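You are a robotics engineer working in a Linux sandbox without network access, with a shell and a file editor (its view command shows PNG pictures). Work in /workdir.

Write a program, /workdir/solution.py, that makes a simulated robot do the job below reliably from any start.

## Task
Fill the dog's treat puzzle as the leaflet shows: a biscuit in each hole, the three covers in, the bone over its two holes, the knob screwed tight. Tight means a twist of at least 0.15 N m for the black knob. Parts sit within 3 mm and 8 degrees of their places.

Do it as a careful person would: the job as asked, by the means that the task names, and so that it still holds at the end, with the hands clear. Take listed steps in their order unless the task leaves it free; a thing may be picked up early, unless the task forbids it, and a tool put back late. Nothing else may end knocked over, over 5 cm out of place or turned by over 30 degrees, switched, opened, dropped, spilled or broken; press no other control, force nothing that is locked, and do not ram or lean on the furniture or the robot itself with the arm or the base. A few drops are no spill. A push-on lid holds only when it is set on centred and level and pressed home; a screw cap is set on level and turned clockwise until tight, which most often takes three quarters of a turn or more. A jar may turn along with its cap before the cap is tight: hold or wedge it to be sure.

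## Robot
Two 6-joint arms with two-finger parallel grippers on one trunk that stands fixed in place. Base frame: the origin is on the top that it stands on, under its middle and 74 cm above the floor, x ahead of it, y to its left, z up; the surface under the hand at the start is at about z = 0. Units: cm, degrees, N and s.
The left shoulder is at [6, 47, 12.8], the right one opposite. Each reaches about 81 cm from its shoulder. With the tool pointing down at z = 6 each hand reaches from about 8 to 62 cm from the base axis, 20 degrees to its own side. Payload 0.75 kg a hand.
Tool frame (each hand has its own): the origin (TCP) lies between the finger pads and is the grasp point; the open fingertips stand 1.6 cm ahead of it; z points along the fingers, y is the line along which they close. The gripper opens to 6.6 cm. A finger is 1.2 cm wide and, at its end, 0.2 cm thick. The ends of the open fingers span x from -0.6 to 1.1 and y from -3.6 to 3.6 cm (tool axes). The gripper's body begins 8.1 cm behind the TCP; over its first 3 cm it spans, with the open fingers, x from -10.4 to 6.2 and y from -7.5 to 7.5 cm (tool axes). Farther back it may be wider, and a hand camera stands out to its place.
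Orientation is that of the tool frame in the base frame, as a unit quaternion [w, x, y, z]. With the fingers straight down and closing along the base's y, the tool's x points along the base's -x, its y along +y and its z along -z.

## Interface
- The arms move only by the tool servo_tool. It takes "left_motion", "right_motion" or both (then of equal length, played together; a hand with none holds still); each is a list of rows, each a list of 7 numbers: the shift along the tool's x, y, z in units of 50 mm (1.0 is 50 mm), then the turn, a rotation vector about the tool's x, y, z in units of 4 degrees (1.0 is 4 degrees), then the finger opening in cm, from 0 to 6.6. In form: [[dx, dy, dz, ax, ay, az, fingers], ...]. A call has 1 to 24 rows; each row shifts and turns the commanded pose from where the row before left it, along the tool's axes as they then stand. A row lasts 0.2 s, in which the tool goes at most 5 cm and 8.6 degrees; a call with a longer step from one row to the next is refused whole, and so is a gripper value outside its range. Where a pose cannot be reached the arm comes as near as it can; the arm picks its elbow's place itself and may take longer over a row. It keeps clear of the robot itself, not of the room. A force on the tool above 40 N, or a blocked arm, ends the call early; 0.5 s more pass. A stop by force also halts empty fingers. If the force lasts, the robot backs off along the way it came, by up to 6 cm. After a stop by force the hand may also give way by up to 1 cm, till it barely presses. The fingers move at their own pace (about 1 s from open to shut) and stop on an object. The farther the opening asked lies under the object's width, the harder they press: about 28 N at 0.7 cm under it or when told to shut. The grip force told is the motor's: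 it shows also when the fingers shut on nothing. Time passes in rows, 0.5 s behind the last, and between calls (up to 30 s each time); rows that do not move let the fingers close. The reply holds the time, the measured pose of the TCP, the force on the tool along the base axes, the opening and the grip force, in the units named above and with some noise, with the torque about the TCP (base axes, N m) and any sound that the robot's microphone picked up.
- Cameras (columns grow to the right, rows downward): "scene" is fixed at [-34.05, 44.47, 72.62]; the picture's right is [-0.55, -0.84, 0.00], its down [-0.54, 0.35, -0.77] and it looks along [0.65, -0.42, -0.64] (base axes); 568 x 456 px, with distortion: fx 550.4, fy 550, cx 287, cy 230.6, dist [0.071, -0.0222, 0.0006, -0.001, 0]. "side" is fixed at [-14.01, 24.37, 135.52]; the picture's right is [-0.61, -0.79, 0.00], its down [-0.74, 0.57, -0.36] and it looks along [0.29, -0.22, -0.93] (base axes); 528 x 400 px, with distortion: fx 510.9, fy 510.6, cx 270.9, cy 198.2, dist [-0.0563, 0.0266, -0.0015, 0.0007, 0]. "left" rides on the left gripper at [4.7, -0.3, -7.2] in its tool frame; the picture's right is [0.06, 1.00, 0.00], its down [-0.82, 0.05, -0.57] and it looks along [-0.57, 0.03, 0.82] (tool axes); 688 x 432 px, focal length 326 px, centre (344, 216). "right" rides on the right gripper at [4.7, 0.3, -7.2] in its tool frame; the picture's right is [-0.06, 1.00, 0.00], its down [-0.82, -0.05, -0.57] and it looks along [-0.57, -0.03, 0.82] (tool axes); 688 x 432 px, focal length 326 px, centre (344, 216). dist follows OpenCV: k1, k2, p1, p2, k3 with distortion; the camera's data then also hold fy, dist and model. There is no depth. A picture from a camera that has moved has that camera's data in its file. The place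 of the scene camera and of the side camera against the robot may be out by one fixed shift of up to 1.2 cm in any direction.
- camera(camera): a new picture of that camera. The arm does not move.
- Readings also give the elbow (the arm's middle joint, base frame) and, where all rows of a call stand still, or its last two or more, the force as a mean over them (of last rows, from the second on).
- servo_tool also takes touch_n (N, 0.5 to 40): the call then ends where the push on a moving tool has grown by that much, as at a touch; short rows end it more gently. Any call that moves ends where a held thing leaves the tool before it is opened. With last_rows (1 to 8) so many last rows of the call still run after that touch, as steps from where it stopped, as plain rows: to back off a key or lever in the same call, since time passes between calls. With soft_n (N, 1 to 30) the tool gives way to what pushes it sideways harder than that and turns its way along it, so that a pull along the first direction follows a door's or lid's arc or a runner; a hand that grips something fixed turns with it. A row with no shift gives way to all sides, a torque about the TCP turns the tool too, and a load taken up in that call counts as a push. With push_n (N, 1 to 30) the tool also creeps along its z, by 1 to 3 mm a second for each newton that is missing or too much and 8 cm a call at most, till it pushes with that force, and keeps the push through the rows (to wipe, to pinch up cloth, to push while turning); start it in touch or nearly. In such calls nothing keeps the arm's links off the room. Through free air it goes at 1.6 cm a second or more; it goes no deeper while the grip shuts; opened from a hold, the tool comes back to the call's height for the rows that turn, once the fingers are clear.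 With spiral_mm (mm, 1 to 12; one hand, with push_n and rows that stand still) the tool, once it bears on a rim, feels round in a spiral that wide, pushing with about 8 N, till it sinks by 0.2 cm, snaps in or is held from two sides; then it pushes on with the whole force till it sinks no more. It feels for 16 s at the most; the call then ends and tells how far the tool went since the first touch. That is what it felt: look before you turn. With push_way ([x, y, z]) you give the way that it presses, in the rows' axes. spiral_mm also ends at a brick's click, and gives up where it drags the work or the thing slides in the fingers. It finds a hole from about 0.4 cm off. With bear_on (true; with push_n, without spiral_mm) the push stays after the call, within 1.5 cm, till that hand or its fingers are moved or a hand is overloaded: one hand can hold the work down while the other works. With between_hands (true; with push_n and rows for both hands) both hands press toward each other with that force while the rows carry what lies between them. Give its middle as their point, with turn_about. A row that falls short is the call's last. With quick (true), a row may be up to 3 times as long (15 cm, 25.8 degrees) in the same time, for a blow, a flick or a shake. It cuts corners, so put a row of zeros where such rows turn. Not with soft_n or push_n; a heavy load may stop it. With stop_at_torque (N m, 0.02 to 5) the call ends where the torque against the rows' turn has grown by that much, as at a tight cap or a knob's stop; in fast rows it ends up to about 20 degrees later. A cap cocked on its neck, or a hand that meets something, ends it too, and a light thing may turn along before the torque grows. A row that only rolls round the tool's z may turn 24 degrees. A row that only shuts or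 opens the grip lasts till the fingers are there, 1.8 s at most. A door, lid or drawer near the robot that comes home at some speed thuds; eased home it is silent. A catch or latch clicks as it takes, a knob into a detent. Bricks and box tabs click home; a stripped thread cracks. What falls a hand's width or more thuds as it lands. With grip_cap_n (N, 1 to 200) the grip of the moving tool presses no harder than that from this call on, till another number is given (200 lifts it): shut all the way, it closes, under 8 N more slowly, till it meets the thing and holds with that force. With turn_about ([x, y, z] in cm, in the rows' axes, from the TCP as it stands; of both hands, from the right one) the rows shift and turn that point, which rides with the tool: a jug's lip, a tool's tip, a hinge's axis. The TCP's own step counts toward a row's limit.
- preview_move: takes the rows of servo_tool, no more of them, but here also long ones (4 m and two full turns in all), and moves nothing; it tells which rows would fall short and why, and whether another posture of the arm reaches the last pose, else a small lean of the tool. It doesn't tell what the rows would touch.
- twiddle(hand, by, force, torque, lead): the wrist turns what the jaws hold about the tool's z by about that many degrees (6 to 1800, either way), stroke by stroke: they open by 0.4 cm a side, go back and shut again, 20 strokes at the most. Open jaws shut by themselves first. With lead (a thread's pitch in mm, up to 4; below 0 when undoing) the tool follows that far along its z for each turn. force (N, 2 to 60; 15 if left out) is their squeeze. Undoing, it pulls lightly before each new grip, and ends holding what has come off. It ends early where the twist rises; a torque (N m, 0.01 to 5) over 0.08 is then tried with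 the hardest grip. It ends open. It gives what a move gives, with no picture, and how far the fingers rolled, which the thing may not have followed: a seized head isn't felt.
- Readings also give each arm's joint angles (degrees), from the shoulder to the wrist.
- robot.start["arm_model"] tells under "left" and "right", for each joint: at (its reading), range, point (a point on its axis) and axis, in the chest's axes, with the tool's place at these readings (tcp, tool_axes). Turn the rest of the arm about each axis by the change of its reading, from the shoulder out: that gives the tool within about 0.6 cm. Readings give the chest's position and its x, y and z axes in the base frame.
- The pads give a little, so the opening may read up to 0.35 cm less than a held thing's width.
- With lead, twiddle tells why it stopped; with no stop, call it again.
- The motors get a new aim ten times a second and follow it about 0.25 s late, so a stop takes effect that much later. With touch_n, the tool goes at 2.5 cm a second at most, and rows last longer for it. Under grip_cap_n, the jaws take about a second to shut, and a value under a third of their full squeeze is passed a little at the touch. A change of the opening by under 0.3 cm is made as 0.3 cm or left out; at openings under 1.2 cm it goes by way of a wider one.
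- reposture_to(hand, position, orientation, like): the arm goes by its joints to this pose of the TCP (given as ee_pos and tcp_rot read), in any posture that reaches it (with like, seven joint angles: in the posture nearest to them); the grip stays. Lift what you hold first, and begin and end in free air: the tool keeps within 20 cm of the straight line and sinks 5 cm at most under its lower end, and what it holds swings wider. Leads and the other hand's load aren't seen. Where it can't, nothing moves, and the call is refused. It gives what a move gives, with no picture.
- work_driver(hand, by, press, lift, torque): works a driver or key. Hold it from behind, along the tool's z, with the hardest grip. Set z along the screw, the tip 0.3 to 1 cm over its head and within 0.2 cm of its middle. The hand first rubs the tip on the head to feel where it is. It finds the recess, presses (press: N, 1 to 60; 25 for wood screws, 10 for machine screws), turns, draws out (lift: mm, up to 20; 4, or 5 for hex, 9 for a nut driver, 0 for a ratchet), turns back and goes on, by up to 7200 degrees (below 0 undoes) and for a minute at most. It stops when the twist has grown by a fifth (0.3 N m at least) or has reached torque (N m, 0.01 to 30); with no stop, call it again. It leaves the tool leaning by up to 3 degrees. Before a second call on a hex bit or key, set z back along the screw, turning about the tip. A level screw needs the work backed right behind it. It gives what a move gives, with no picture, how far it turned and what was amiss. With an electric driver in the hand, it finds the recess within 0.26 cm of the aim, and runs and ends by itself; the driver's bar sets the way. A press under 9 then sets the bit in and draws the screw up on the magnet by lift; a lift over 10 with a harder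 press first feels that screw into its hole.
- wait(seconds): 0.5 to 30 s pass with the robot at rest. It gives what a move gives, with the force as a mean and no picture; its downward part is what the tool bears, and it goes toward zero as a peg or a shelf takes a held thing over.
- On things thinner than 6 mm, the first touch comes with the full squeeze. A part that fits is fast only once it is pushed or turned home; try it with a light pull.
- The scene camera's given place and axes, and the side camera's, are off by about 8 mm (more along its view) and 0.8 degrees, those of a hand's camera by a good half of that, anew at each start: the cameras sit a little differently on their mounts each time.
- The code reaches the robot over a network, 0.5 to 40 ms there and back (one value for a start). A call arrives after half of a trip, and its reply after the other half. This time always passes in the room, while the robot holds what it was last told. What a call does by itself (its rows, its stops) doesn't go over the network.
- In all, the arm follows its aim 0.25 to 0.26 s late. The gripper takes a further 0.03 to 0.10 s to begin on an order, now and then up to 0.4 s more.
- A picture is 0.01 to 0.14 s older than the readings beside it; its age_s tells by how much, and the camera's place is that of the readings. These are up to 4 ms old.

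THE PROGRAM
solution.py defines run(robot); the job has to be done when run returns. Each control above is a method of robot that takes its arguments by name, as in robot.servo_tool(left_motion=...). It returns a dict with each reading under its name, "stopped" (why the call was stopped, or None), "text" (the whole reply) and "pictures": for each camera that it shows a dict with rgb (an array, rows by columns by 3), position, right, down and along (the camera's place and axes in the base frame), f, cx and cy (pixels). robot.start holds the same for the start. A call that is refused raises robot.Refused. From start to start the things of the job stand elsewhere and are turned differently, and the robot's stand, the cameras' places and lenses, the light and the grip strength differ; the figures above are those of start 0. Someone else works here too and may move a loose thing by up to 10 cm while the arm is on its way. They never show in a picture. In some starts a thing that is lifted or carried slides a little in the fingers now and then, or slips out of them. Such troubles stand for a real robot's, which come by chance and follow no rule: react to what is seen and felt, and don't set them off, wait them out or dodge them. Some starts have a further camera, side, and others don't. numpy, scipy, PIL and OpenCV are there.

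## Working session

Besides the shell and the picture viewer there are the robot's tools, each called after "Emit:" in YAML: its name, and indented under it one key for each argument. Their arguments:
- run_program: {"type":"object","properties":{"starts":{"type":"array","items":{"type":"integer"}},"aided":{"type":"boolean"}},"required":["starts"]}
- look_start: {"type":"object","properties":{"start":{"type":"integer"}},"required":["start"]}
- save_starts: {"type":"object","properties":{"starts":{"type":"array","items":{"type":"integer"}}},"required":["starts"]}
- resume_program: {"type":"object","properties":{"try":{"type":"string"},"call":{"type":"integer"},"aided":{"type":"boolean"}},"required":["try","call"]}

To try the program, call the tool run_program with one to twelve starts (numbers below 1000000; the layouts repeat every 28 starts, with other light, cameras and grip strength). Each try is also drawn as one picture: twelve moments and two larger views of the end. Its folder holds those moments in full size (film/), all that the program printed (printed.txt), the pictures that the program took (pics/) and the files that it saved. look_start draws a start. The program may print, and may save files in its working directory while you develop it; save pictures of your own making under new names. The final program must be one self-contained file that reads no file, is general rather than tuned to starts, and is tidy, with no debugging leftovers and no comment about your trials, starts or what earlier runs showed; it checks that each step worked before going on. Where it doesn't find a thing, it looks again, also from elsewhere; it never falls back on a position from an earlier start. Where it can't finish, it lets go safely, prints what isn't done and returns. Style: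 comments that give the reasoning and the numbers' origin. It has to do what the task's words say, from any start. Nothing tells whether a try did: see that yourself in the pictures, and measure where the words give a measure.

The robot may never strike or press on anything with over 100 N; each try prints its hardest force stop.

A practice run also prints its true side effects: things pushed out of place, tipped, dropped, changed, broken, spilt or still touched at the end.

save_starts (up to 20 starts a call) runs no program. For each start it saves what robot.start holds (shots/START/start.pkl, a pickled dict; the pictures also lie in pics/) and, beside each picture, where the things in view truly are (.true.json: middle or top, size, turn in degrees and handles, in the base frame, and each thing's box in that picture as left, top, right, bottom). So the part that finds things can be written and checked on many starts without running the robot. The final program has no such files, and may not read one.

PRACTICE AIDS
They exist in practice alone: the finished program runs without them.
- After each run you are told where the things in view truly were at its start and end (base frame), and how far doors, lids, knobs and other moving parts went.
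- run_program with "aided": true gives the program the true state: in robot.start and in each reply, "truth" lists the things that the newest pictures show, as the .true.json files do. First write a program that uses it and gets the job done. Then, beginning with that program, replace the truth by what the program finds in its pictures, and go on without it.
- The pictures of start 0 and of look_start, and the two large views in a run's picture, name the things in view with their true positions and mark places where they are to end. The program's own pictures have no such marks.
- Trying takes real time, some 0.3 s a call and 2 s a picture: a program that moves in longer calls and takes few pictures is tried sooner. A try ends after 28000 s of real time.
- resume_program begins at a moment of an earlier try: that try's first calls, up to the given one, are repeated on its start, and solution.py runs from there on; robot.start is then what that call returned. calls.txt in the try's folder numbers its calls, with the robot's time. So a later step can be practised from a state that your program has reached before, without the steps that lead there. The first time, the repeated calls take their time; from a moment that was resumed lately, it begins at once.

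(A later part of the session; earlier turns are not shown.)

View /workdir/runs/004_start0/film.png

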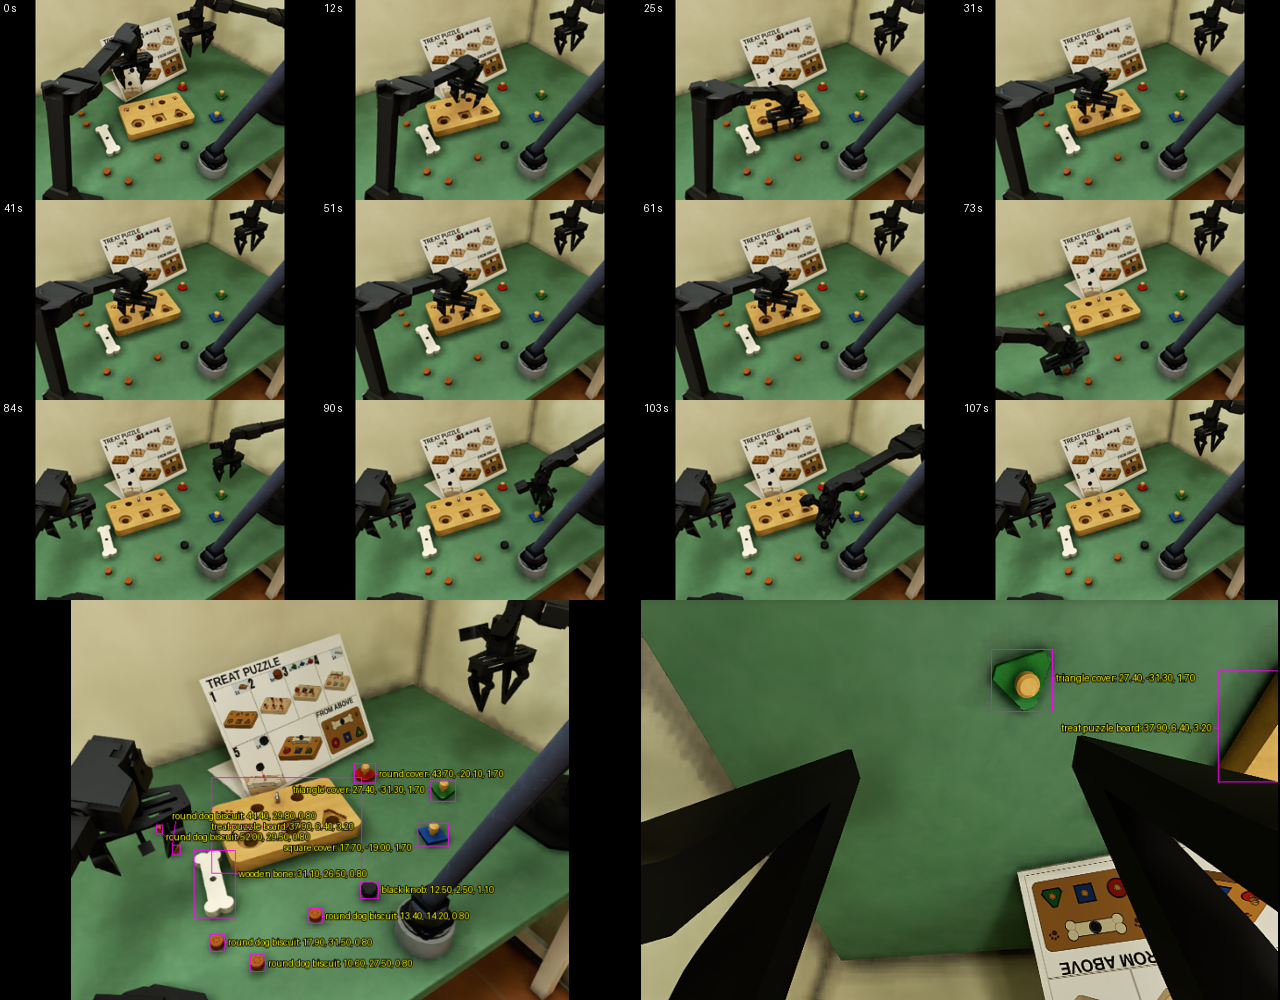

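```bash
cd /workdir/runs/004_start0; head -30 calls.txt | cut -c1-200; python3 - <<'E'
import pickle
L=pickle.load(open('log.pkl','rb'))
base=None
for i,e in enumerate(L):
    t=e['o']['text'].split('\n')
    ex=[l for l in t if not any(l.startswith(k) for k in ('time_s','left_','right_','chest','taken','left joints allow','right joints allow'))]
    if ex: print(i,e['p'],ex, e['o'].get('left_joint angles'))
print(list(L[0]['o']))
E
```

```text
1 2.2 s servo_tool
2 2.2 s camera
3 3.9 s servo_tool
4 3.9 s camera
5 5.2 s servo_tool
6 5.2 s camera
7 6.8 s servo_tool
8 6.8 s camera
9 8.7 s servo_tool
10 8.7 s camera
11 9.8 s servo_tool
12 9.8 s camera
13 12.3 s servo_tool
14 12.3 s camera
15 14.5 s servo_tool
16 14.5 s camera
17 19.8 s servo_tool
18 20.7 s servo_tool
19 20.7 s camera
20 23.9 s servo_tool
21 23.9 s camera
22 25.2 s servo_tool
23 25.2 s camera
24 27.1 s servo_tool
25 27.1 s camera
26 29.2 s servo_tool
27 30.0 s servo_tool
28 30.7 s servo_tool
29 31.4 s servo_tool
30 32.1 s servo_tool
6 [33.  3. 25.] ['left hand out of reach, approached as far as the arm can: row 5 (row 5: joint 5 at its end (1 is at the shoulder); short by 1.8 cm and 3.0 degrees)'] [54.7, 48.4, 0.0, 17.6, 21.3, 124.7, 65.3]
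75 [31.6 25.9  5. ] ['stops so far: 1, the hardest at 49 N', 'stopped in row 4 (left hand): the force on the tool passed its limit at 49 N (the readings are from after the stop); the commanded pose is now the measured one'] [43.9, 1.5, 0.0, 126.8, -8.0, 44.5, 48.2]
77 [18. 32.  5.] ['stops so far: 1, the hardest at 49 N'] [59.6, -18.1, 0.0, 153.9, -12.0, 38.8, 68.0]
79 [18. 32.  5.] ['stops so far: 1, the hardest at 49 N'] [59.6, -18.3, 0.0, 154.2, -12.0, 38.4, 68.0]
81 [18. 32.  5.] ['stops so far: 1, the hardest at 49 N'] [59.8, -18.3, 0.0, 154.2, -12.2, 38.5, 68.4]
83 [18. 32.  5.] ['stops so far: 1, the hardest at 49 N'] [59.7, -18.4, 0.0, 154.2, -11.7, 38.5, 67.7]
85 [18. 32.  5.] ['stops so far: 1, the hardest at 49 N'] [59.8, -18.4, 0.0, 154.3, -12.1, 38.6, 68.1]
87 [18. 32.  5.] ['stops so far: 1, the hardest at 49 N'] [59.8, -18.4, 0.0, 154.3, -11.9, 38.6, 68.1]
89 [18. 32.  5.] ['stops so far: 1, the hardest at 49 N'] [59.8, -18.4, 0.0, 154.3, -12.2, 38.7, 68.3]
91 [25. 38. 25.] ['stops so far: 1, the hardest at 49 N'] [34.6, -40.9, 0.0, 126.2, -4.0, 86.6, 33.5]
92 [ 27.4 -31.3  12. ] ['stops so far: 1, the hardest at 49 N'] [34.5, -40.9, 0.0, 125.9, -3.9, 86.7, 33.4]
94 [ 27.4 -31.3   6.5] ['stops so far: 1, the hardest at 49 N'] [34.5, -40.9, 0.0, 125.9, -3.9, 86.7, 33.4]
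96 [ 27.4 -31.3   6.5] ['stops so far: 1, the hardest at 49 N'] [34.5, -40.9, 0.0, 125.8, -3.9, 86.7, 33.4]
98 [ 17.7 -19.    6.5] ['stops so far: 1, the hardest at 49 N'] [34.5, -40.9, 0.0, 125.7, -3.9, 86.7, 33.4]
100 [ 17.7 -19.    6.5] ['stops so far: 1, the hardest at 49 N'] [34.4, -40.9, 0.0, 125.7, -3.9, 86.8, 33.4]
102 [ 30. -19.  12.] ['stops so far: 1, the hardest at 49 N'] [34.4, -40.9, 0.0, 125.6, -3.9, 86.8, 33.4]
104 [ 43.7 -20.1   8. ] ['stops so far: 1, the hardest at 49 N'] [34.4, -40.9, 0.0, 125.6, -3.9, 86.8, 33.4]
106 [ 30. -10.  15.] ['stops so far: 1, the hardest at 49 N'] [34.4, -40.9, 0.0, 125.6, -3.9, 86.8, 33.4]
108 [14.  0. 10.] ['stops so far: 1, the hardest at 49 N'] [34.4, -40.9, 0.0, 125.5, -3.9, 86.8, 33.4]
110 [14.  0.  6.] ['stops so far: 1, the hardest at 49 N'] [34.4, -40.9, 0.0, 125.5, -3.9, 86.8, 33.4]
112 [ 25. -38.  25.] ['stops so far: 1, the hardest at 49 N'] [34.4, -40.9, 0.0, 125.5, -3.9, 86.8, 33.4]
['stopped', 'text', 'time_s', 'left_ee_pos', 'left_tcp_rot', 'left_force', 'left_wrist_torque', 'left_finger_gap', 'left_finger_force', 'left_joint angles', 'left_elbow', 'right_ee_pos', 'right_tcp_rot', 'right_force', 'right_wrist_torque', 'right_finger_gap', 'right_finger_force', 'right_joint angles', 'right_elbow', "right joints allow a turn about the tool's z of", 'chest position', 'chest axes', 'truth']
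```

```bash
cd /workdir; cat > dev/mont.py <<'E'
import sys, cv2, numpy as np, os
def mont(files,out,cols=3,scale=1.0,crop=None):
    ims=[]
    for f in files:
        im=cv2.imread(f) if isinstance(f,str) else f[0]
        lab=os.path.basename(f) if isinstance(f,str) else f[1]
        if crop: im=im[crop[1]:crop[3],crop[0]:crop[2]]
        if scale!=1: im=cv2.resize(im,None,fx=scale,fy=scale,interpolation=cv2.INTER_CUBIC if scale>1 else cv2.INTER_AREA)
        im=im.copy(); cv2.putText(im,lab,(4,im.shape[0]-6),0,0.5,(0,255,255),1); ims.append(im)
    H=max(i.shape[0] for i in ims); W=max(i.shape[1] for i in ims)
    rows=(len(ims)+cols-1)//cols; M=np.zeros((rows*H,cols*W,3),np.uint8)
    for k,im in enumerate(ims): M[k//cols*H:k//cols*H+im.shape[0],k%cols*W:k%cols*W+im.shape[1]]=im
    cv2.imwrite(out,M)
if __name__=='__main__':
    import argparse
    a=argparse.ArgumentParser(); a.add_argument('f',nargs='+'); a.add_argument('-o',default='/workdir/view/m.png'); a.add_argument('-c',type=int,default=3); a.add_argument('-s',type=float,default=1); a.add_argument('-k',type=int,nargs=4)
    a=a.parse_args(); mont(a.f,a.o,a.c,a.s,a.k)
E
cd runs/004_start0/pics; ls *.png | tr '\n' ' '; python3 /workdir/dev/mont.py 004_left.png 007_left.png 009_left.png 011_left.png 013_left.png 015_left.png -c 2 -o /workdir/view/m1.png
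```

```text
000_left.png 000_right.png 000_scene.png 000_side.png 002_right.png 004_left.png 007_left.png 009_left.png 011_left.png 013_left.png 016_left.png 018_left.png 022_left.png 024_left.png 027_left.png 029_left.png 088_left.png 090_left.png 092_left.png 094_left.png 097_left.png 099_left.png 101_left.png 104_left.png 106_left.png 110_right.png 112_right.png 114_right.png 117_right.png 119_right.png 121_right.png 124_right.png 126_right.png 128_right.png 131_right.png 133_scene.png 134_side.png [ WARN:0@0.072] global loadsave.cpp:275 findDecoder imread_('015_left.png'): can't open/read file: check file path/integrity
Traceback (most recent call last):
  File "/workdir/dev/mont.py", line 17, in <module>
    a=a.parse_args(); mont(a.f,a.o,a.c,a.s,a.k)
                      ~~~~^^^^^^^^^^^^^^^^^^^^^
  File "/workdir/dev/mont.py", line 9, in mont
    im=im.copy(); cv2.putText(im,lab,(4,im.shape[0]-6),0,0.5,(0,255,255),1); ims.append(im)
       ^^^^^^^
AttributeError: 'NoneType' object has no attribute 'copy'
```

```bash
cd /workdir/runs/004_start0/pics; python3 /workdir/dev/mont.py 004_left.png 007_left.png 011_left.png 016_left.png 024_left.png 027_left.png -c 2 -o /workdir/view/m1.png;  python3 /workdir/dev/mont.py 088_left.png 092_left.png 104_left.png 112_right.png 114_right.png 119_right.png 124_right.png 131_right.png -c 2 -o /workdir/view/m2.png
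```

```text
(no output)
```

View /workdir/view/m1.png

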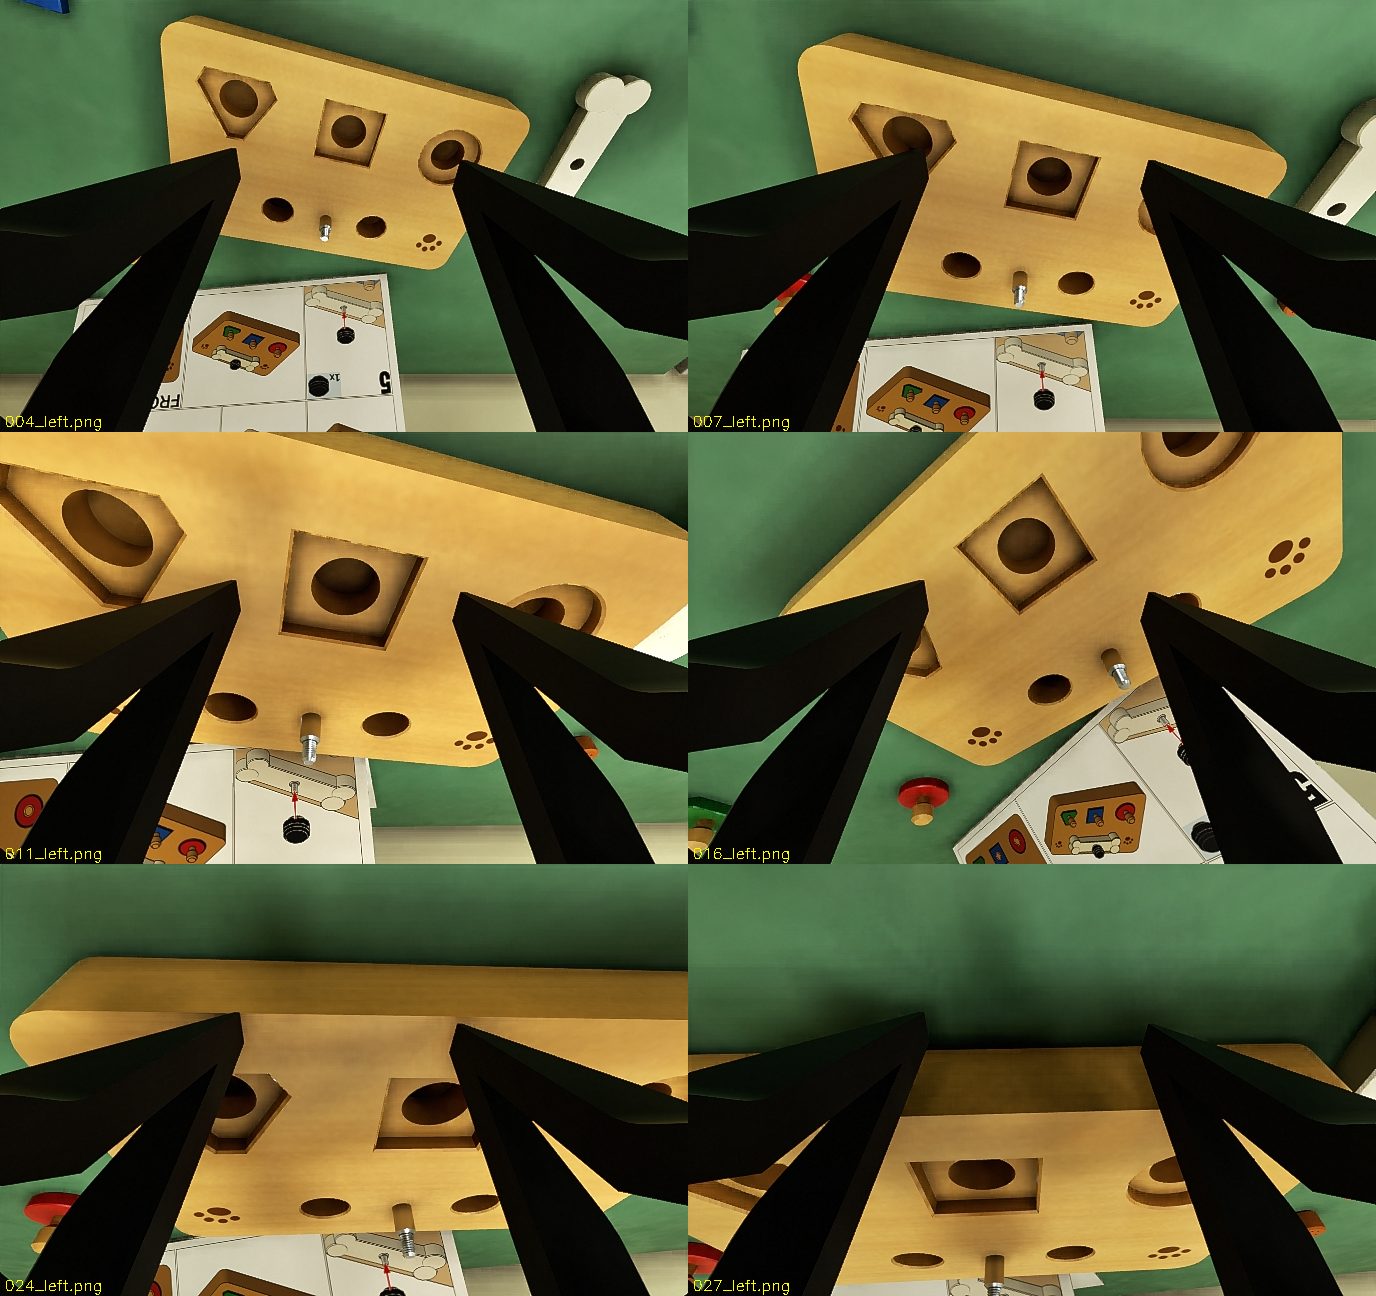

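View /workdir/view/m2.png

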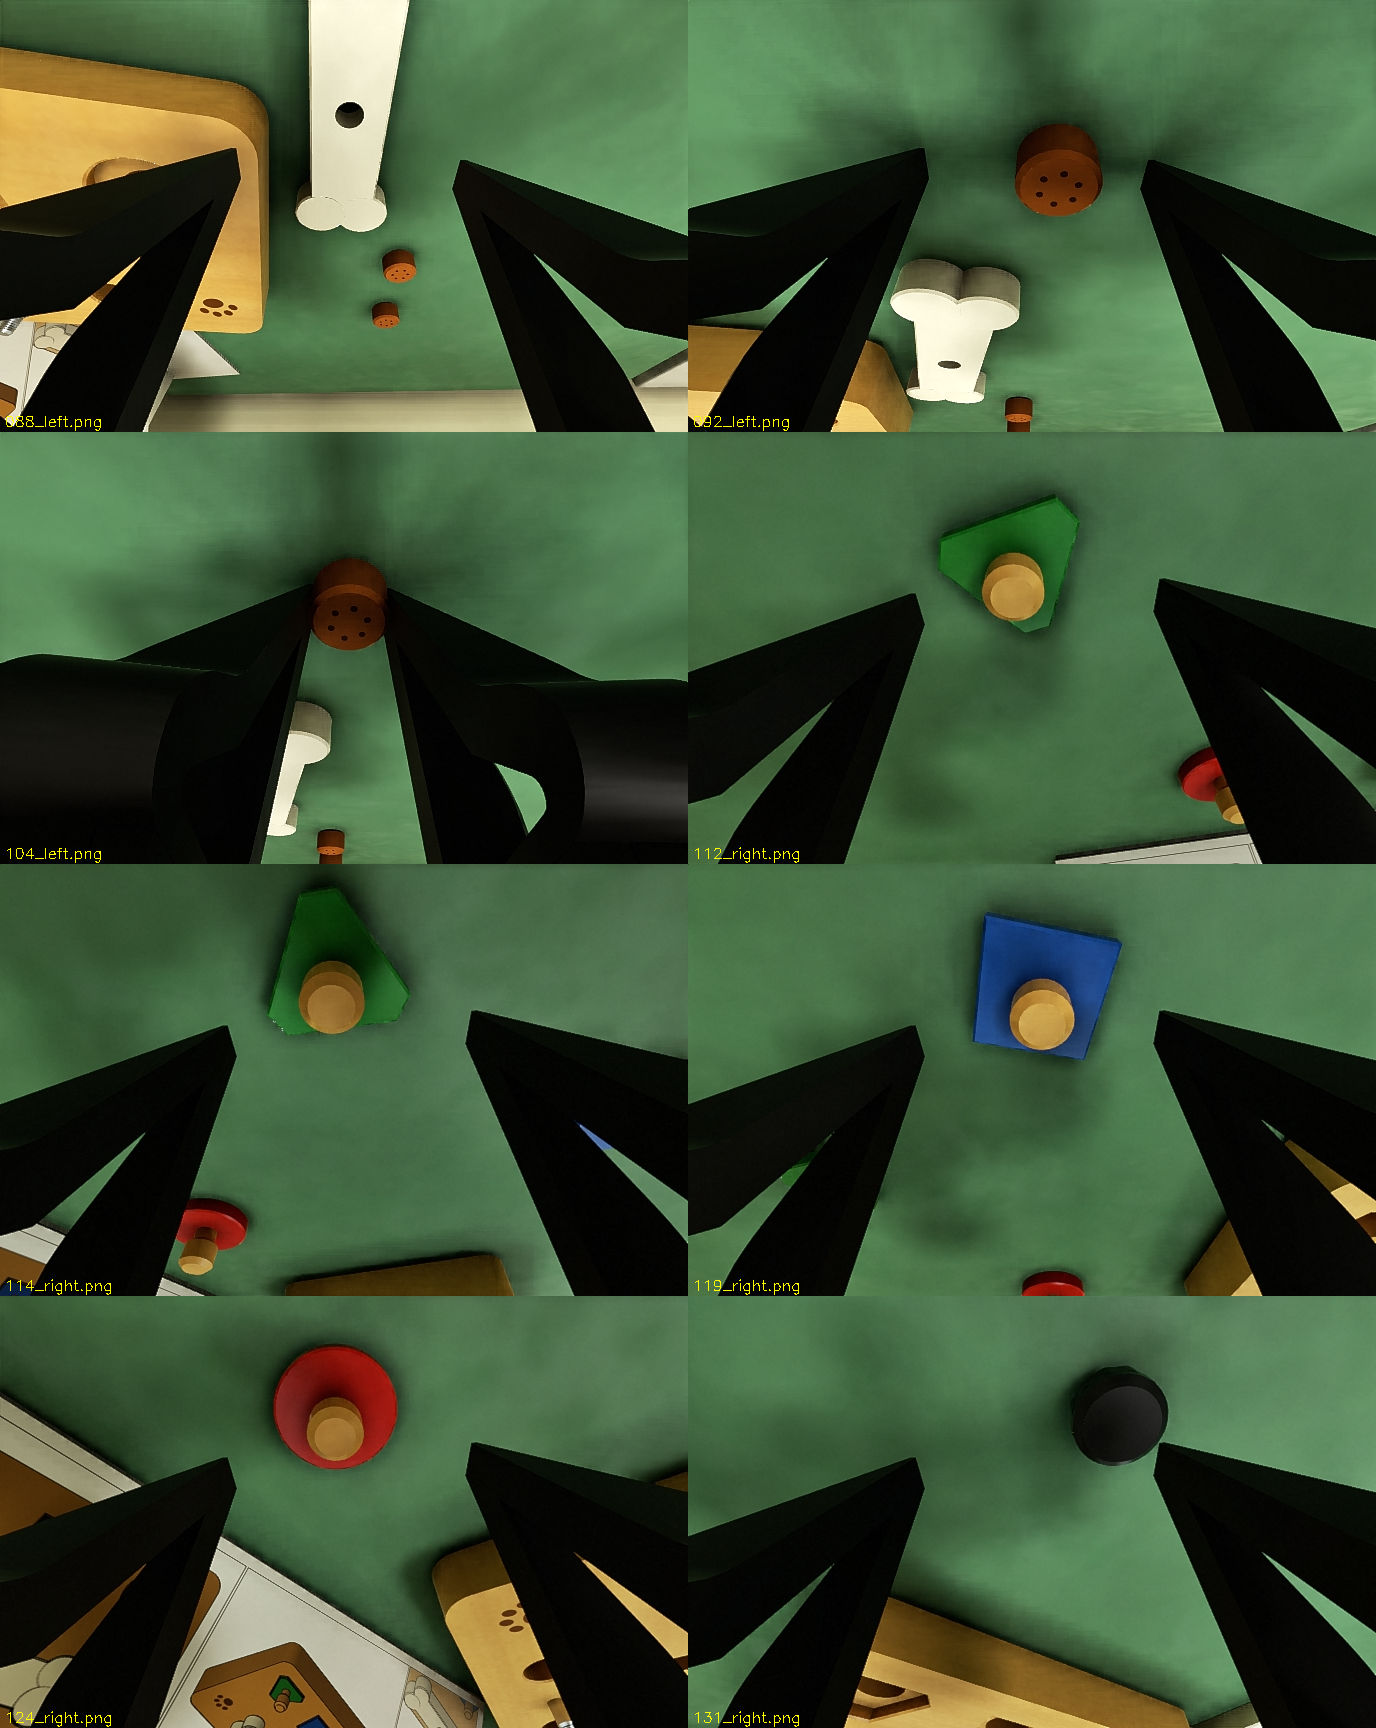

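```bash
cd /workdir/runs/004_start0/pics; python3 - <<'E'
import cv2,sys
sys.path.insert(0,'/workdir/dev')
from mont import mont
def c(f,x,y,w=130,h=130,s=4): return (cv2.resize(cv2.imread(f)[y:y+h,x:x+w],None,fx=s,fy=s,interpolation=cv2.INTER_CUBIC),f'{f} {x},{y}')
mont([c('011_left.png',245,240),c('011_left.png',270,90,173,173,3),c('024_left.png',345,300),c('092_left.png',305,110),c('090_left.png',280,60,173,173,3),c('131_right.png',370,55),c('112_right.png',240,50,173,173,3),c('119_right.png',270,35,173,173,3),c('114_right.png',135,300)],'/workdir/view/m1.png',3)
E
```

```text
(no output)
```

View /workdir/view/m1.png

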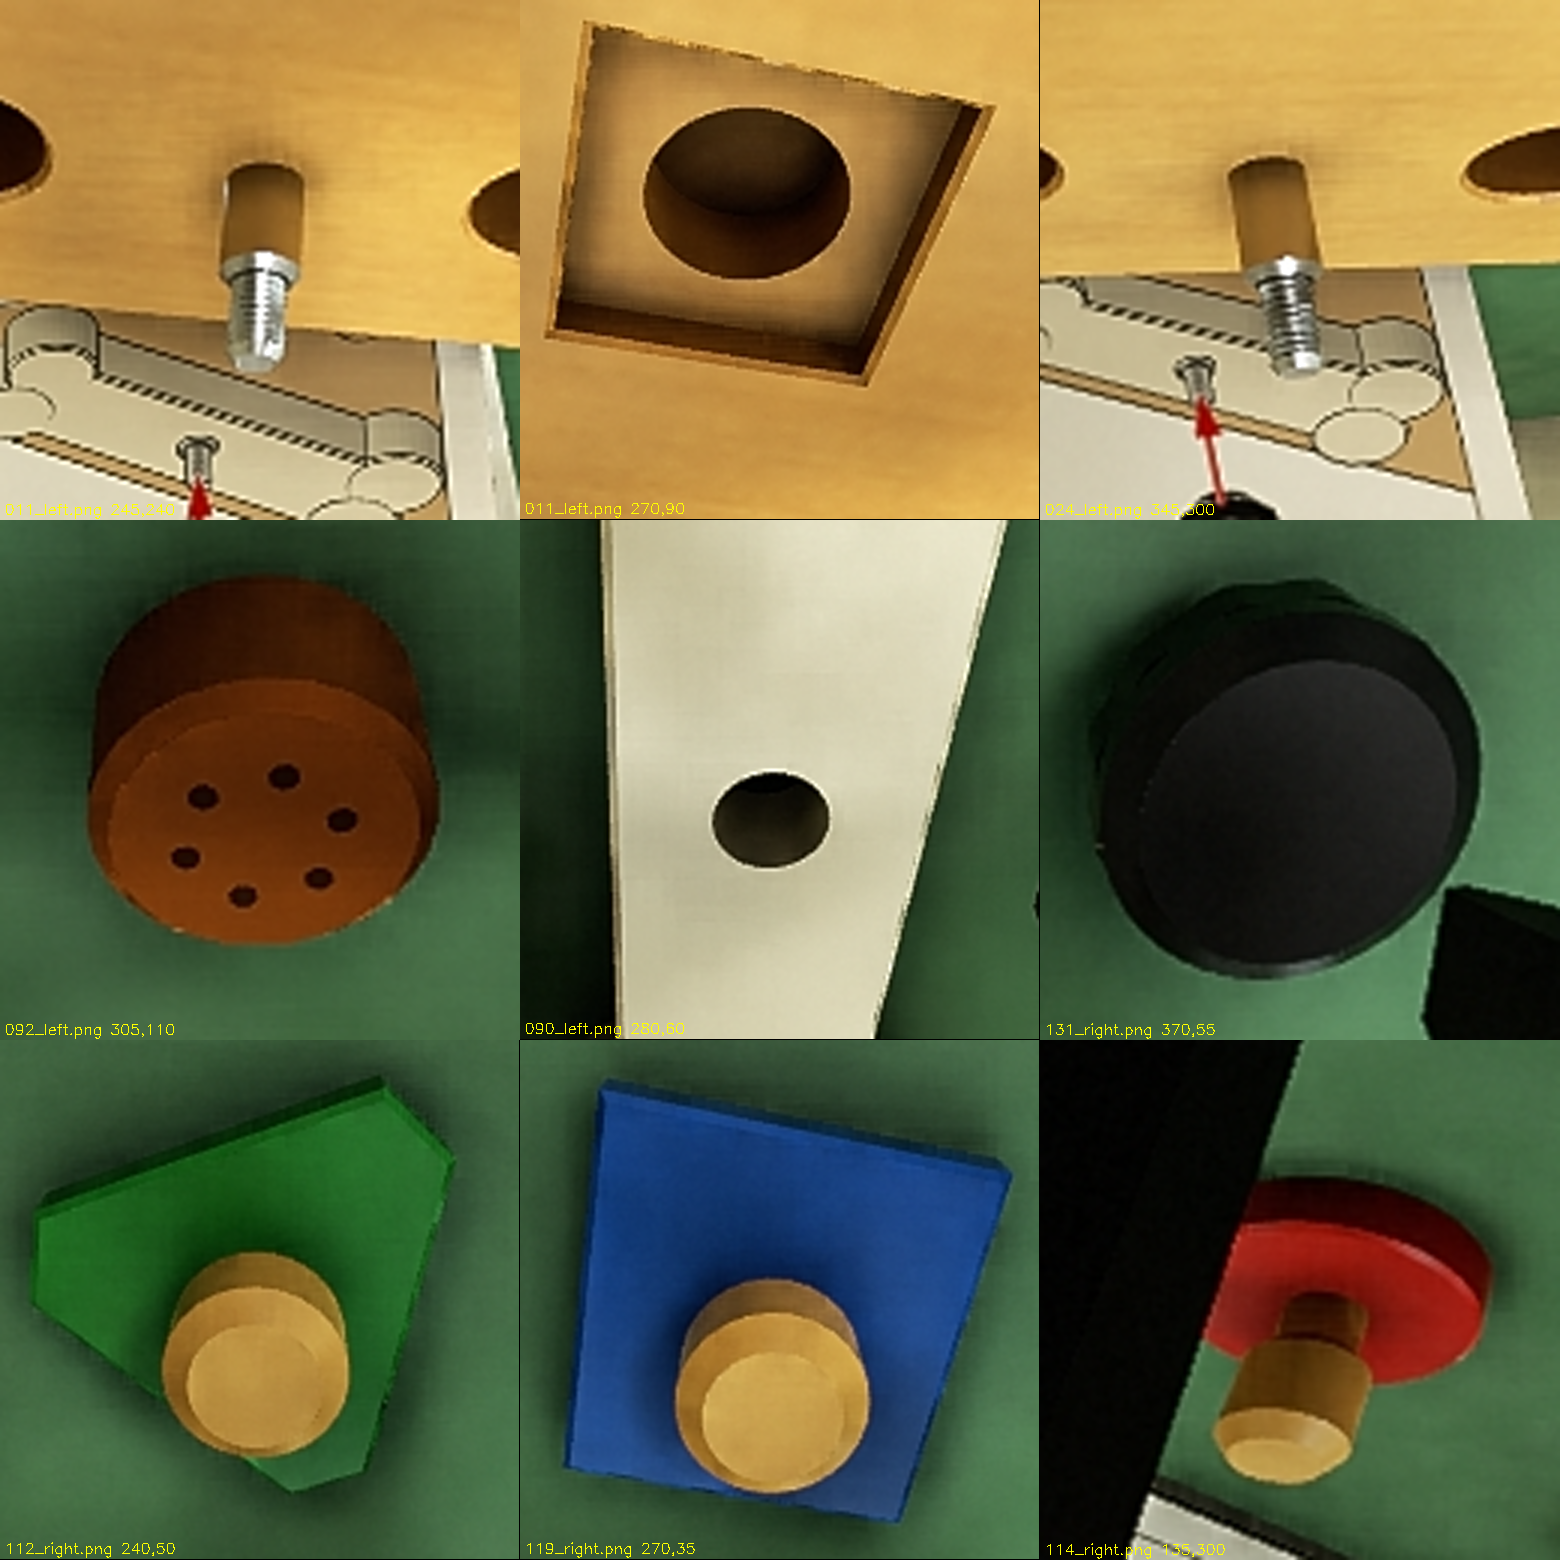

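```bash
cd /workdir
python3 - <<'E'
import pickle, numpy as np
from scipy.spatial.transform import Rotation as Rot
np.set_printoptions(precision=3, suppress=True, linewidth=200)
st=pickle.load(open('shots/0/start.pkl','rb'))
L=pickle.load(open('runs/004_start0/log.pkl','rb'))
def q2R(q): return Rot.from_quat([q[1],q[2],q[3],q[0]]).as_matrix()
def fk(m,q):
    R=np.eye(3); t=np.zeros(3); P=[];A=[]
    for i in range(7):
        a=np.array(m['axis'][i]); p=np.array(m['point'][i]); P.append(R@p+t); A.append(R@a)
        if not a.any(): continue
        Ri=Rot.from_rotvec(a/np.linalg.norm(a)*np.radians(q[i]-m['at'][i])).as_matrix()
        t=R@(p-Ri@p)+t; R=R@Ri
    return R@m['tcp']+t+[0,0,12.8], R@np.array(m['tool_axes']).T, np.array(P),np.array(A)
for e in L[::9]:
    if e['kind']!='go': continue
    h=e['h']; p,R,_,_=fk(st['arm_model'][h],e['o'][h+'_joint angles'])
    print(h,p-e['o'][h+'_ee_pos'],np.degrees(Rot.from_matrix(R@q2R(e['o'][h+'_tcp_rot']).T).as_rotvec()), e['o']['chest position'])
for s in (0,1,7):
  st=pickle.load(open(f'shots/{s}/start.pkl','rb'))
  for h in ('left','right'):
    p,R,P,A=fk(st['arm_model'][h],np.zeros(7)); print(s,h,p,R.ravel()); 
    if s==0: print(np.c_[P,A])
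    pc=st['pictures'][h]; Rt=q2R(st[h+'_tcp_rot']); print('  cam',Rt.T@(pc['position']-st[h+'_ee_pos']),Rt.T@pc['right'],Rt.T@pc['down'],Rt.T@pc['along'])
E
```

```text
right [ 0.017  0.017 -0.015] [-0.06   0.046 -0.023] [0.0, 0.01, 12.8]
left [ 0.002 -0.004  0.022] [ 0.1    0.003 -0.084] [0.0, 0.01, 12.8]
left [-0.022 -0.014  0.049] [ 0.058 -0.052 -0.11 ] [0.0, 0.01, 12.8]
left [ 0.003 -0.012 -0.02 ] [-0.023  0.011  0.017] [0.0, 0.01, 12.8]
left [-0.02   0.01   0.007] [-0.05   0.044  0.079] [0.0, 0.01, 12.8]
left [-0.012  0.002  0.029] [-0.066  0.033  0.008] [0.0, 0.01, 12.8]
left [-0.006 -0.013  0.073] [-0.137 -0.035  0.036] [0.0, 0.01, 12.8]
left [-0.043 -0.018  0.026] [-0.115 -0.023  0.023] [0.0, 0.01, 12.8]
left [-0.011 -0.023 -0.009] [ 0.004 -0.077 -0.095] [0.0, 0.01, 12.8]
right [ 0.011 -0.026  0.003] [ 0.01  -0.016  0.037] [0.0, 0.01, 12.8]
0 left [11.952 46.998 92.779] [ 1.     0.001 -0.001 -0.001  1.     0.     0.001  0.     1.   ]
[[ 6.    47.    -4.8    0.     0.    -1.   ]
 [ 6.    47.     0.     0.     1.     0.   ]
 [ 6.    47.     0.     0.     0.     0.   ]
 [11.957 46.996 30.005  0.     1.    -0.   ]
 [11.958 46.996 50.003 -0.    -0.    -1.   ]
 [11.959 47.    60.004 -0.     1.    -0.   ]
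 [11.963 46.999 70.487 -0.    -0.    -1.   ]]
  cam [ 4.759 -0.169 -7.168] [0.061 0.998 0.002] [-0.817  0.051 -0.575] [-0.574  0.033  0.818]
0 right [ 11.944 -47.     92.776] [ 1.    -0.001 -0.001  0.001  1.     0.     0.001 -0.     1.   ]
[[  6.    -47.     -4.8     0.      0.      1.   ]
 [  6.    -47.      0.     -0.      1.      0.   ]
 [  6.    -47.      0.      0.      0.      0.   ]
 [ 11.954 -46.995  30.002  -0.      1.      0.   ]
 [ 11.949 -46.994  50.003   0.     -0.      1.   ]
 [ 11.956 -46.993  60.002  -0.      1.     -0.   ]
 [ 11.954 -46.996  70.474  -0.      0.      1.   ]]
  cam [ 4.784  0.228 -7.127] [-0.058  0.998  0.002] [-0.817 -0.047 -0.574] [-0.573 -0.035  0.819]
1 left [11.954 47.003 92.778] [ 1.     0.001 -0.001 -0.001  1.     0.     0.001 -0.     1.   ]
  cam [ 4.816 -0.364 -7.189] [ 0.059  0.998 -0.001] [-0.818  0.048 -0.573] [-0.572  0.035  0.819]
1 right [ 11.937 -47.002  92.774] [ 1.    -0.001 -0.001  0.001  1.     0.     0.001 -0.     1.   ]
  cam [ 4.701  0.308 -7.112] [-0.061  0.998 -0.   ] [-0.817 -0.05  -0.575] [-0.574 -0.034  0.818]
7 left [11.947 46.997 92.787] [ 1.     0.001 -0.001 -0.001  1.    -0.     0.001  0.     1.   ]
  cam [ 4.752 -0.404 -7.177] [ 0.06   0.998 -0.   ] [-0.816  0.049 -0.575] [-0.574  0.034  0.818]
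7 right [ 11.944 -46.997  92.773] [ 1.    -0.001 -0.001  0.001  1.    -0.     0.001  0.     1.   ]
  cam [ 4.66   0.341 -7.117] [-0.06   0.998  0.   ] [-0.817 -0.049 -0.574] [-0.573 -0.035  0.819]
```

```bash
cd /workdir; mkdir -p dev/src; cat > dev/kin.py <<'E'
import numpy as np
from scipy.spatial.transform import Rotation as Rot
np.set_printoptions(precision=2, suppress=True, linewidth=220)
def rx(a): c,s=np.cos(np.radians(a)),np.sin(np.radians(a)); return np.array([[1,0,0],[0,c,-s],[0,s,c]])
def ry(a): c,s=np.cos(np.radians(a)),np.sin(np.radians(a)); return np.array([[c,0,s],[0,1,0],[-s,0,c]])
def rz(a): c,s=np.cos(np.radians(a)),np.sin(np.radians(a)); return np.array([[c,-s,0],[s,c,0],[0,0,1]])
def pose(R=None,p=(0,0,0)):
    T=np.eye(4); T[:3,3]=p
    if R is not None: T[:3,:3]=R
    return T
def q2R(q): return Rot.from_quat([q[1],q[2],q[3],q[0]]).as_matrix()
def rotvec(R): return np.degrees(Rot.from_matrix(R).as_rotvec())
def expR(v): return Rot.from_rotvec(np.radians(v)).as_matrix()
inv=np.linalg.inv
SH={'left':np.array([6,47,12.8]),'right':np.array([6,-47,12.8])}
UP=np.array([5.95,0,30.0]); FORE=30.0; TOOL=19.97
LO=np.array([-175,-104,2,-175,-105,-175.]); HI=np.array([175,70,178,175,126,175.])
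def chain(h,q):
    R0=rz(q[0]); R1=R0@ry(q[1]); el=SH[h]+R1@UP; R2=R1@ry(q[2]); w=el+FORE*R2[:,2]
    R3=R2@rz(q[3]); R4=R3@ry(q[4]); R5=R4@rz(q[5]); t=w+TOOL*R5[:,2]
    return pose(R5,t),np.array([SH[h],SH[h],el,w,w,w]),np.array([R0[:,2],R1[:,1],R2[:,1],R3[:,2],R4[:,1],R5[:,2]])
def fk(h,q): return chain(h,q)[0]
def ik(h,T):
    w=T[:3,3]-TOOL*T[:3,2]-SH[h]; r=np.hypot(w[0],w[1]); d=np.hypot(r,w[2]); U=np.hypot(UP[0],UP[2]); off=np.degrees(np.arctan2(UP[0],UP[2]))
    c=(d*d-U*U-FORE**2)/(2*U*FORE)
    if abs(c)>1: return None
    e=np.arccos(c); q0=np.degrees(np.arctan2(w[1],w[0]))
    q1=np.degrees(np.arctan2(r,w[2])-np.arctan2(FORE*np.sin(e),U+FORE*np.cos(e)))-off; q2=np.degrees(e)+off
    M=(rz(q0)@ry(q1+q2)).T@T[:3,:3]
    q=np.array([q0,q1,q2,np.degrees(np.arctan2(M[1,2],M[0,2])),np.degrees(np.arccos(np.clip(M[2,2],-1,1))),np.degrees(np.arctan2(M[2,1],-M[2,0]))])
    return q
def readq(o,h):
    j=o[h+'_joint angles']; s=-1 if h=='left' else 1
    return np.array([s*j[0],j[1],j[3],s*j[4],j[5],s*j[6]])
def readT(o,h): return pose(q2R(o[h+'_tcp_rot']),o[h+'_ee_pos'])
def camT(pc): 
    u,_,vt=np.linalg.svd(np.c_[pc['right'],pc['down'],pc['along']]); return pose(u@vt,pc['position'])
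DOWN=np.diag([-1.,1,-1])
def tool(p,yaw,tilt=0): return pose(rz(yaw)@DOWN@ry(-tilt),p)   # tilt>0: fingers point outward (along yaw)
def azim(h,p): return np.degrees(np.arctan2(p[1]-SH[h][1],p[0]-SH[h][0]))
def feasible(q,m=3): return q is not None and (q>LO+m).all() and (q<HI-m).all() and q[2]>22
E
cat > dev/xlib.py <<'E'
import sys,pickle
sys.path.insert(0,'/workdir/dev')
from kin import *
LOG=[]
STD=('time_s','left_','right_','chest','taken','left joints allow','right joints allow','stops so far')
def extra(o): return [l for l in o['text'].split('\n') if not l.startswith(STD)]
class Arm:
    def __init__(s,robot,h):
        s.r=robot; s.h=h; s.take(robot.start); s.C=s.M.copy(); s.g=6.6; s.verbose=True
    def take(s,o): s.o=o; s.M=readT(o,s.h)
    def play(s,Ts,still=0,tag='',**kw):
        rows=[]; C=s.C
        for T in Ts:
            D=inv(C)@T; rows.append([*(D[:3,3]/5),*(rotvec(D[:3,:3])/4),s.g]); C=T
        rows+=[[0]*6+[s.g]]*still
        for i in range(0,len(rows),24):
            o=s.r.servo_tool(**{s.h+'_motion':[[float(x) for x in r] for r in rows[i:i+24]]},**kw)
            s.take(o); bad=o['stopped'] or 'out of reach' in o['text'] or 'now the measured' in o['text']
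            if bad: C=s.M.copy(); break
        s.C=C; s.log(o,tag); return o
    def log(s,o,tag):
        if s.verbose: print(f"{tag} {s.h} t={o['time_s']} at",s.M[:3,3],'err',s.M[:3,3]-s.C[:3,3],'dq',ik(s.h,s.M)-ik(s.h,s.C),'F',o[s.h+'_force'],'T',o[s.h+'_wrist_torque'],'gap',o[s.h+'_finger_gap'],o[s.h+'_finger_force'],extra(o) or '')
        LOG.append(dict(kind='go',h=s.h,C=s.C.copy(),o={k:v for k,v in o.items() if k!='pictures'},tag=tag))
    def jpath(s,q0,q1,step=3.5,astep=7):
        n=1
        while True:
            Ts=[fk(s.h,q0+(q1-q0)*k/n) for k in range(n+1)]
            if all(np.linalg.norm(a[:3,3]-b[:3,3])<=step and np.linalg.norm(rotvec(a[:3,:3].T@b[:3,:3]))<=astep for a,b in zip(Ts,Ts[1:])): return Ts[1:]
            n+=1
    def jgo(s,T,**kw):
        q=ik(s.h,T) if T.shape==(4,4) else T; assert feasible(q),q
        return s.play(s.jpath(ik(s.h,s.C),q),**kw)
    def lgo(s,T,step=3.0,**kw):
        rv=rotvec(s.C[:3,:3].T@T[:3,:3]); d=T[:3,3]-s.C[:3,3]
        n=int(max(1,np.ceil(np.linalg.norm(d)/step),np.ceil(np.linalg.norm(rv)/7)))
        Ts=[pose(s.C[:3,:3]@expR(rv*k/n),s.C[:3,3]+d*k/n) for k in range(1,n+1)]
        return s.play(Ts,**kw)
    def grip(s,g,**kw): s.g=g; return s.play([],still=kw.pop('still',1),**kw)
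    def pic(s,cam=None,tag=''):
        o=s.r.camera(camera=cam or s.h)
        LOG.append(dict(kind='pic',h=s.h,cam=cam or s.h,C=s.C.copy(),o=o,last=s.o and {k:v for k,v in s.o.items() if k!='pictures'},tag=tag))
        return o
def save(): pickle.dump(LOG,open('log.pkl','wb'))
def truth(o,name): return [t for t in o['truth'] if name in t['name']]
E
cat > solution.py <<'E'
import sys
sys.path.insert(0,'/workdir/dev')
from xlib import *
def run(robot):
    A={h:Arm(robot,h) for h in ('left','right')}
    b=truth(robot.start,'board')[0]; c=np.array([*b['centre'][:2],3.2])
    rng=np.random.default_rng(int(abs(c[0])*10))
    park={h:tool([26,s*42,24],0) for h,s in (('left',1),('right',-1))}
    for h in A: A[h].jgo(park[h]); A[h].pic(tag='park')
    for h,a in A.items():
        n=0; poses=[]
        while len(poses)<22:
            yaw=azim(h,c)+rng.uniform(-100,100); tilt=rng.choice([0,0,rng.uniform(-10,25)]); z=rng.uniform(10,24)
            R=tool([0,0,0],yaw,tilt)[:3,:3]; ray=R@np.array([-.42,0,.9]); camo=R@np.array([4.7,0,-7.2])
            cam=c+[rng.uniform(-5,5),rng.uniform(-5,5),0]-ray*(z+camo[2]-3.2)/-ray[2]
            p=cam-camo; T=pose(R,p); q=ik(h,T)
            if not feasible(q,8) or p[0]>38 or np.hypot(p[0],p[1])<18 or abs(q[3])>60: continue
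            poses.append(T)
        poses.sort(key=lambda T:ik(h,T)[5])
        for k,T in enumerate(poses):
            if k==0: a.jgo(pose(T[:3,:3],[*T[:2,3],max(T[2,3],18)]) if feasible(ik(h,pose(T[:3,:3],[*T[:2,3],max(T[2,3],18)]))) else T)
            a.jgo(T,still=1); a.pic(tag='board')
        # joint hysteresis, with pictures for the play behind the motors
        T=tool(c+[0,0,12]-6*rz(azim(h,c))[:,0],azim(h,c),10); q=ik(h,T)
        if feasible(q,6):
            a.jgo(T,still=1)
            for sg in (1,-1,1,-1):
                a.jgo(q-3*sg); a.jgo(q-1*sg); a.jgo(q,still=1,tag=f'hyst{sg}'); a.pic(tag=f'hyst{sg}')
        a.jgo(tool([26,30 if h=='left' else -30,24],0)); a.jgo(park[h])
        for g in (4,2,1,0,6.6): a.grip(g); a.pic(tag='fingers')
    A['left'].pic('scene')
    save()
E
```

```text
(no output)
```

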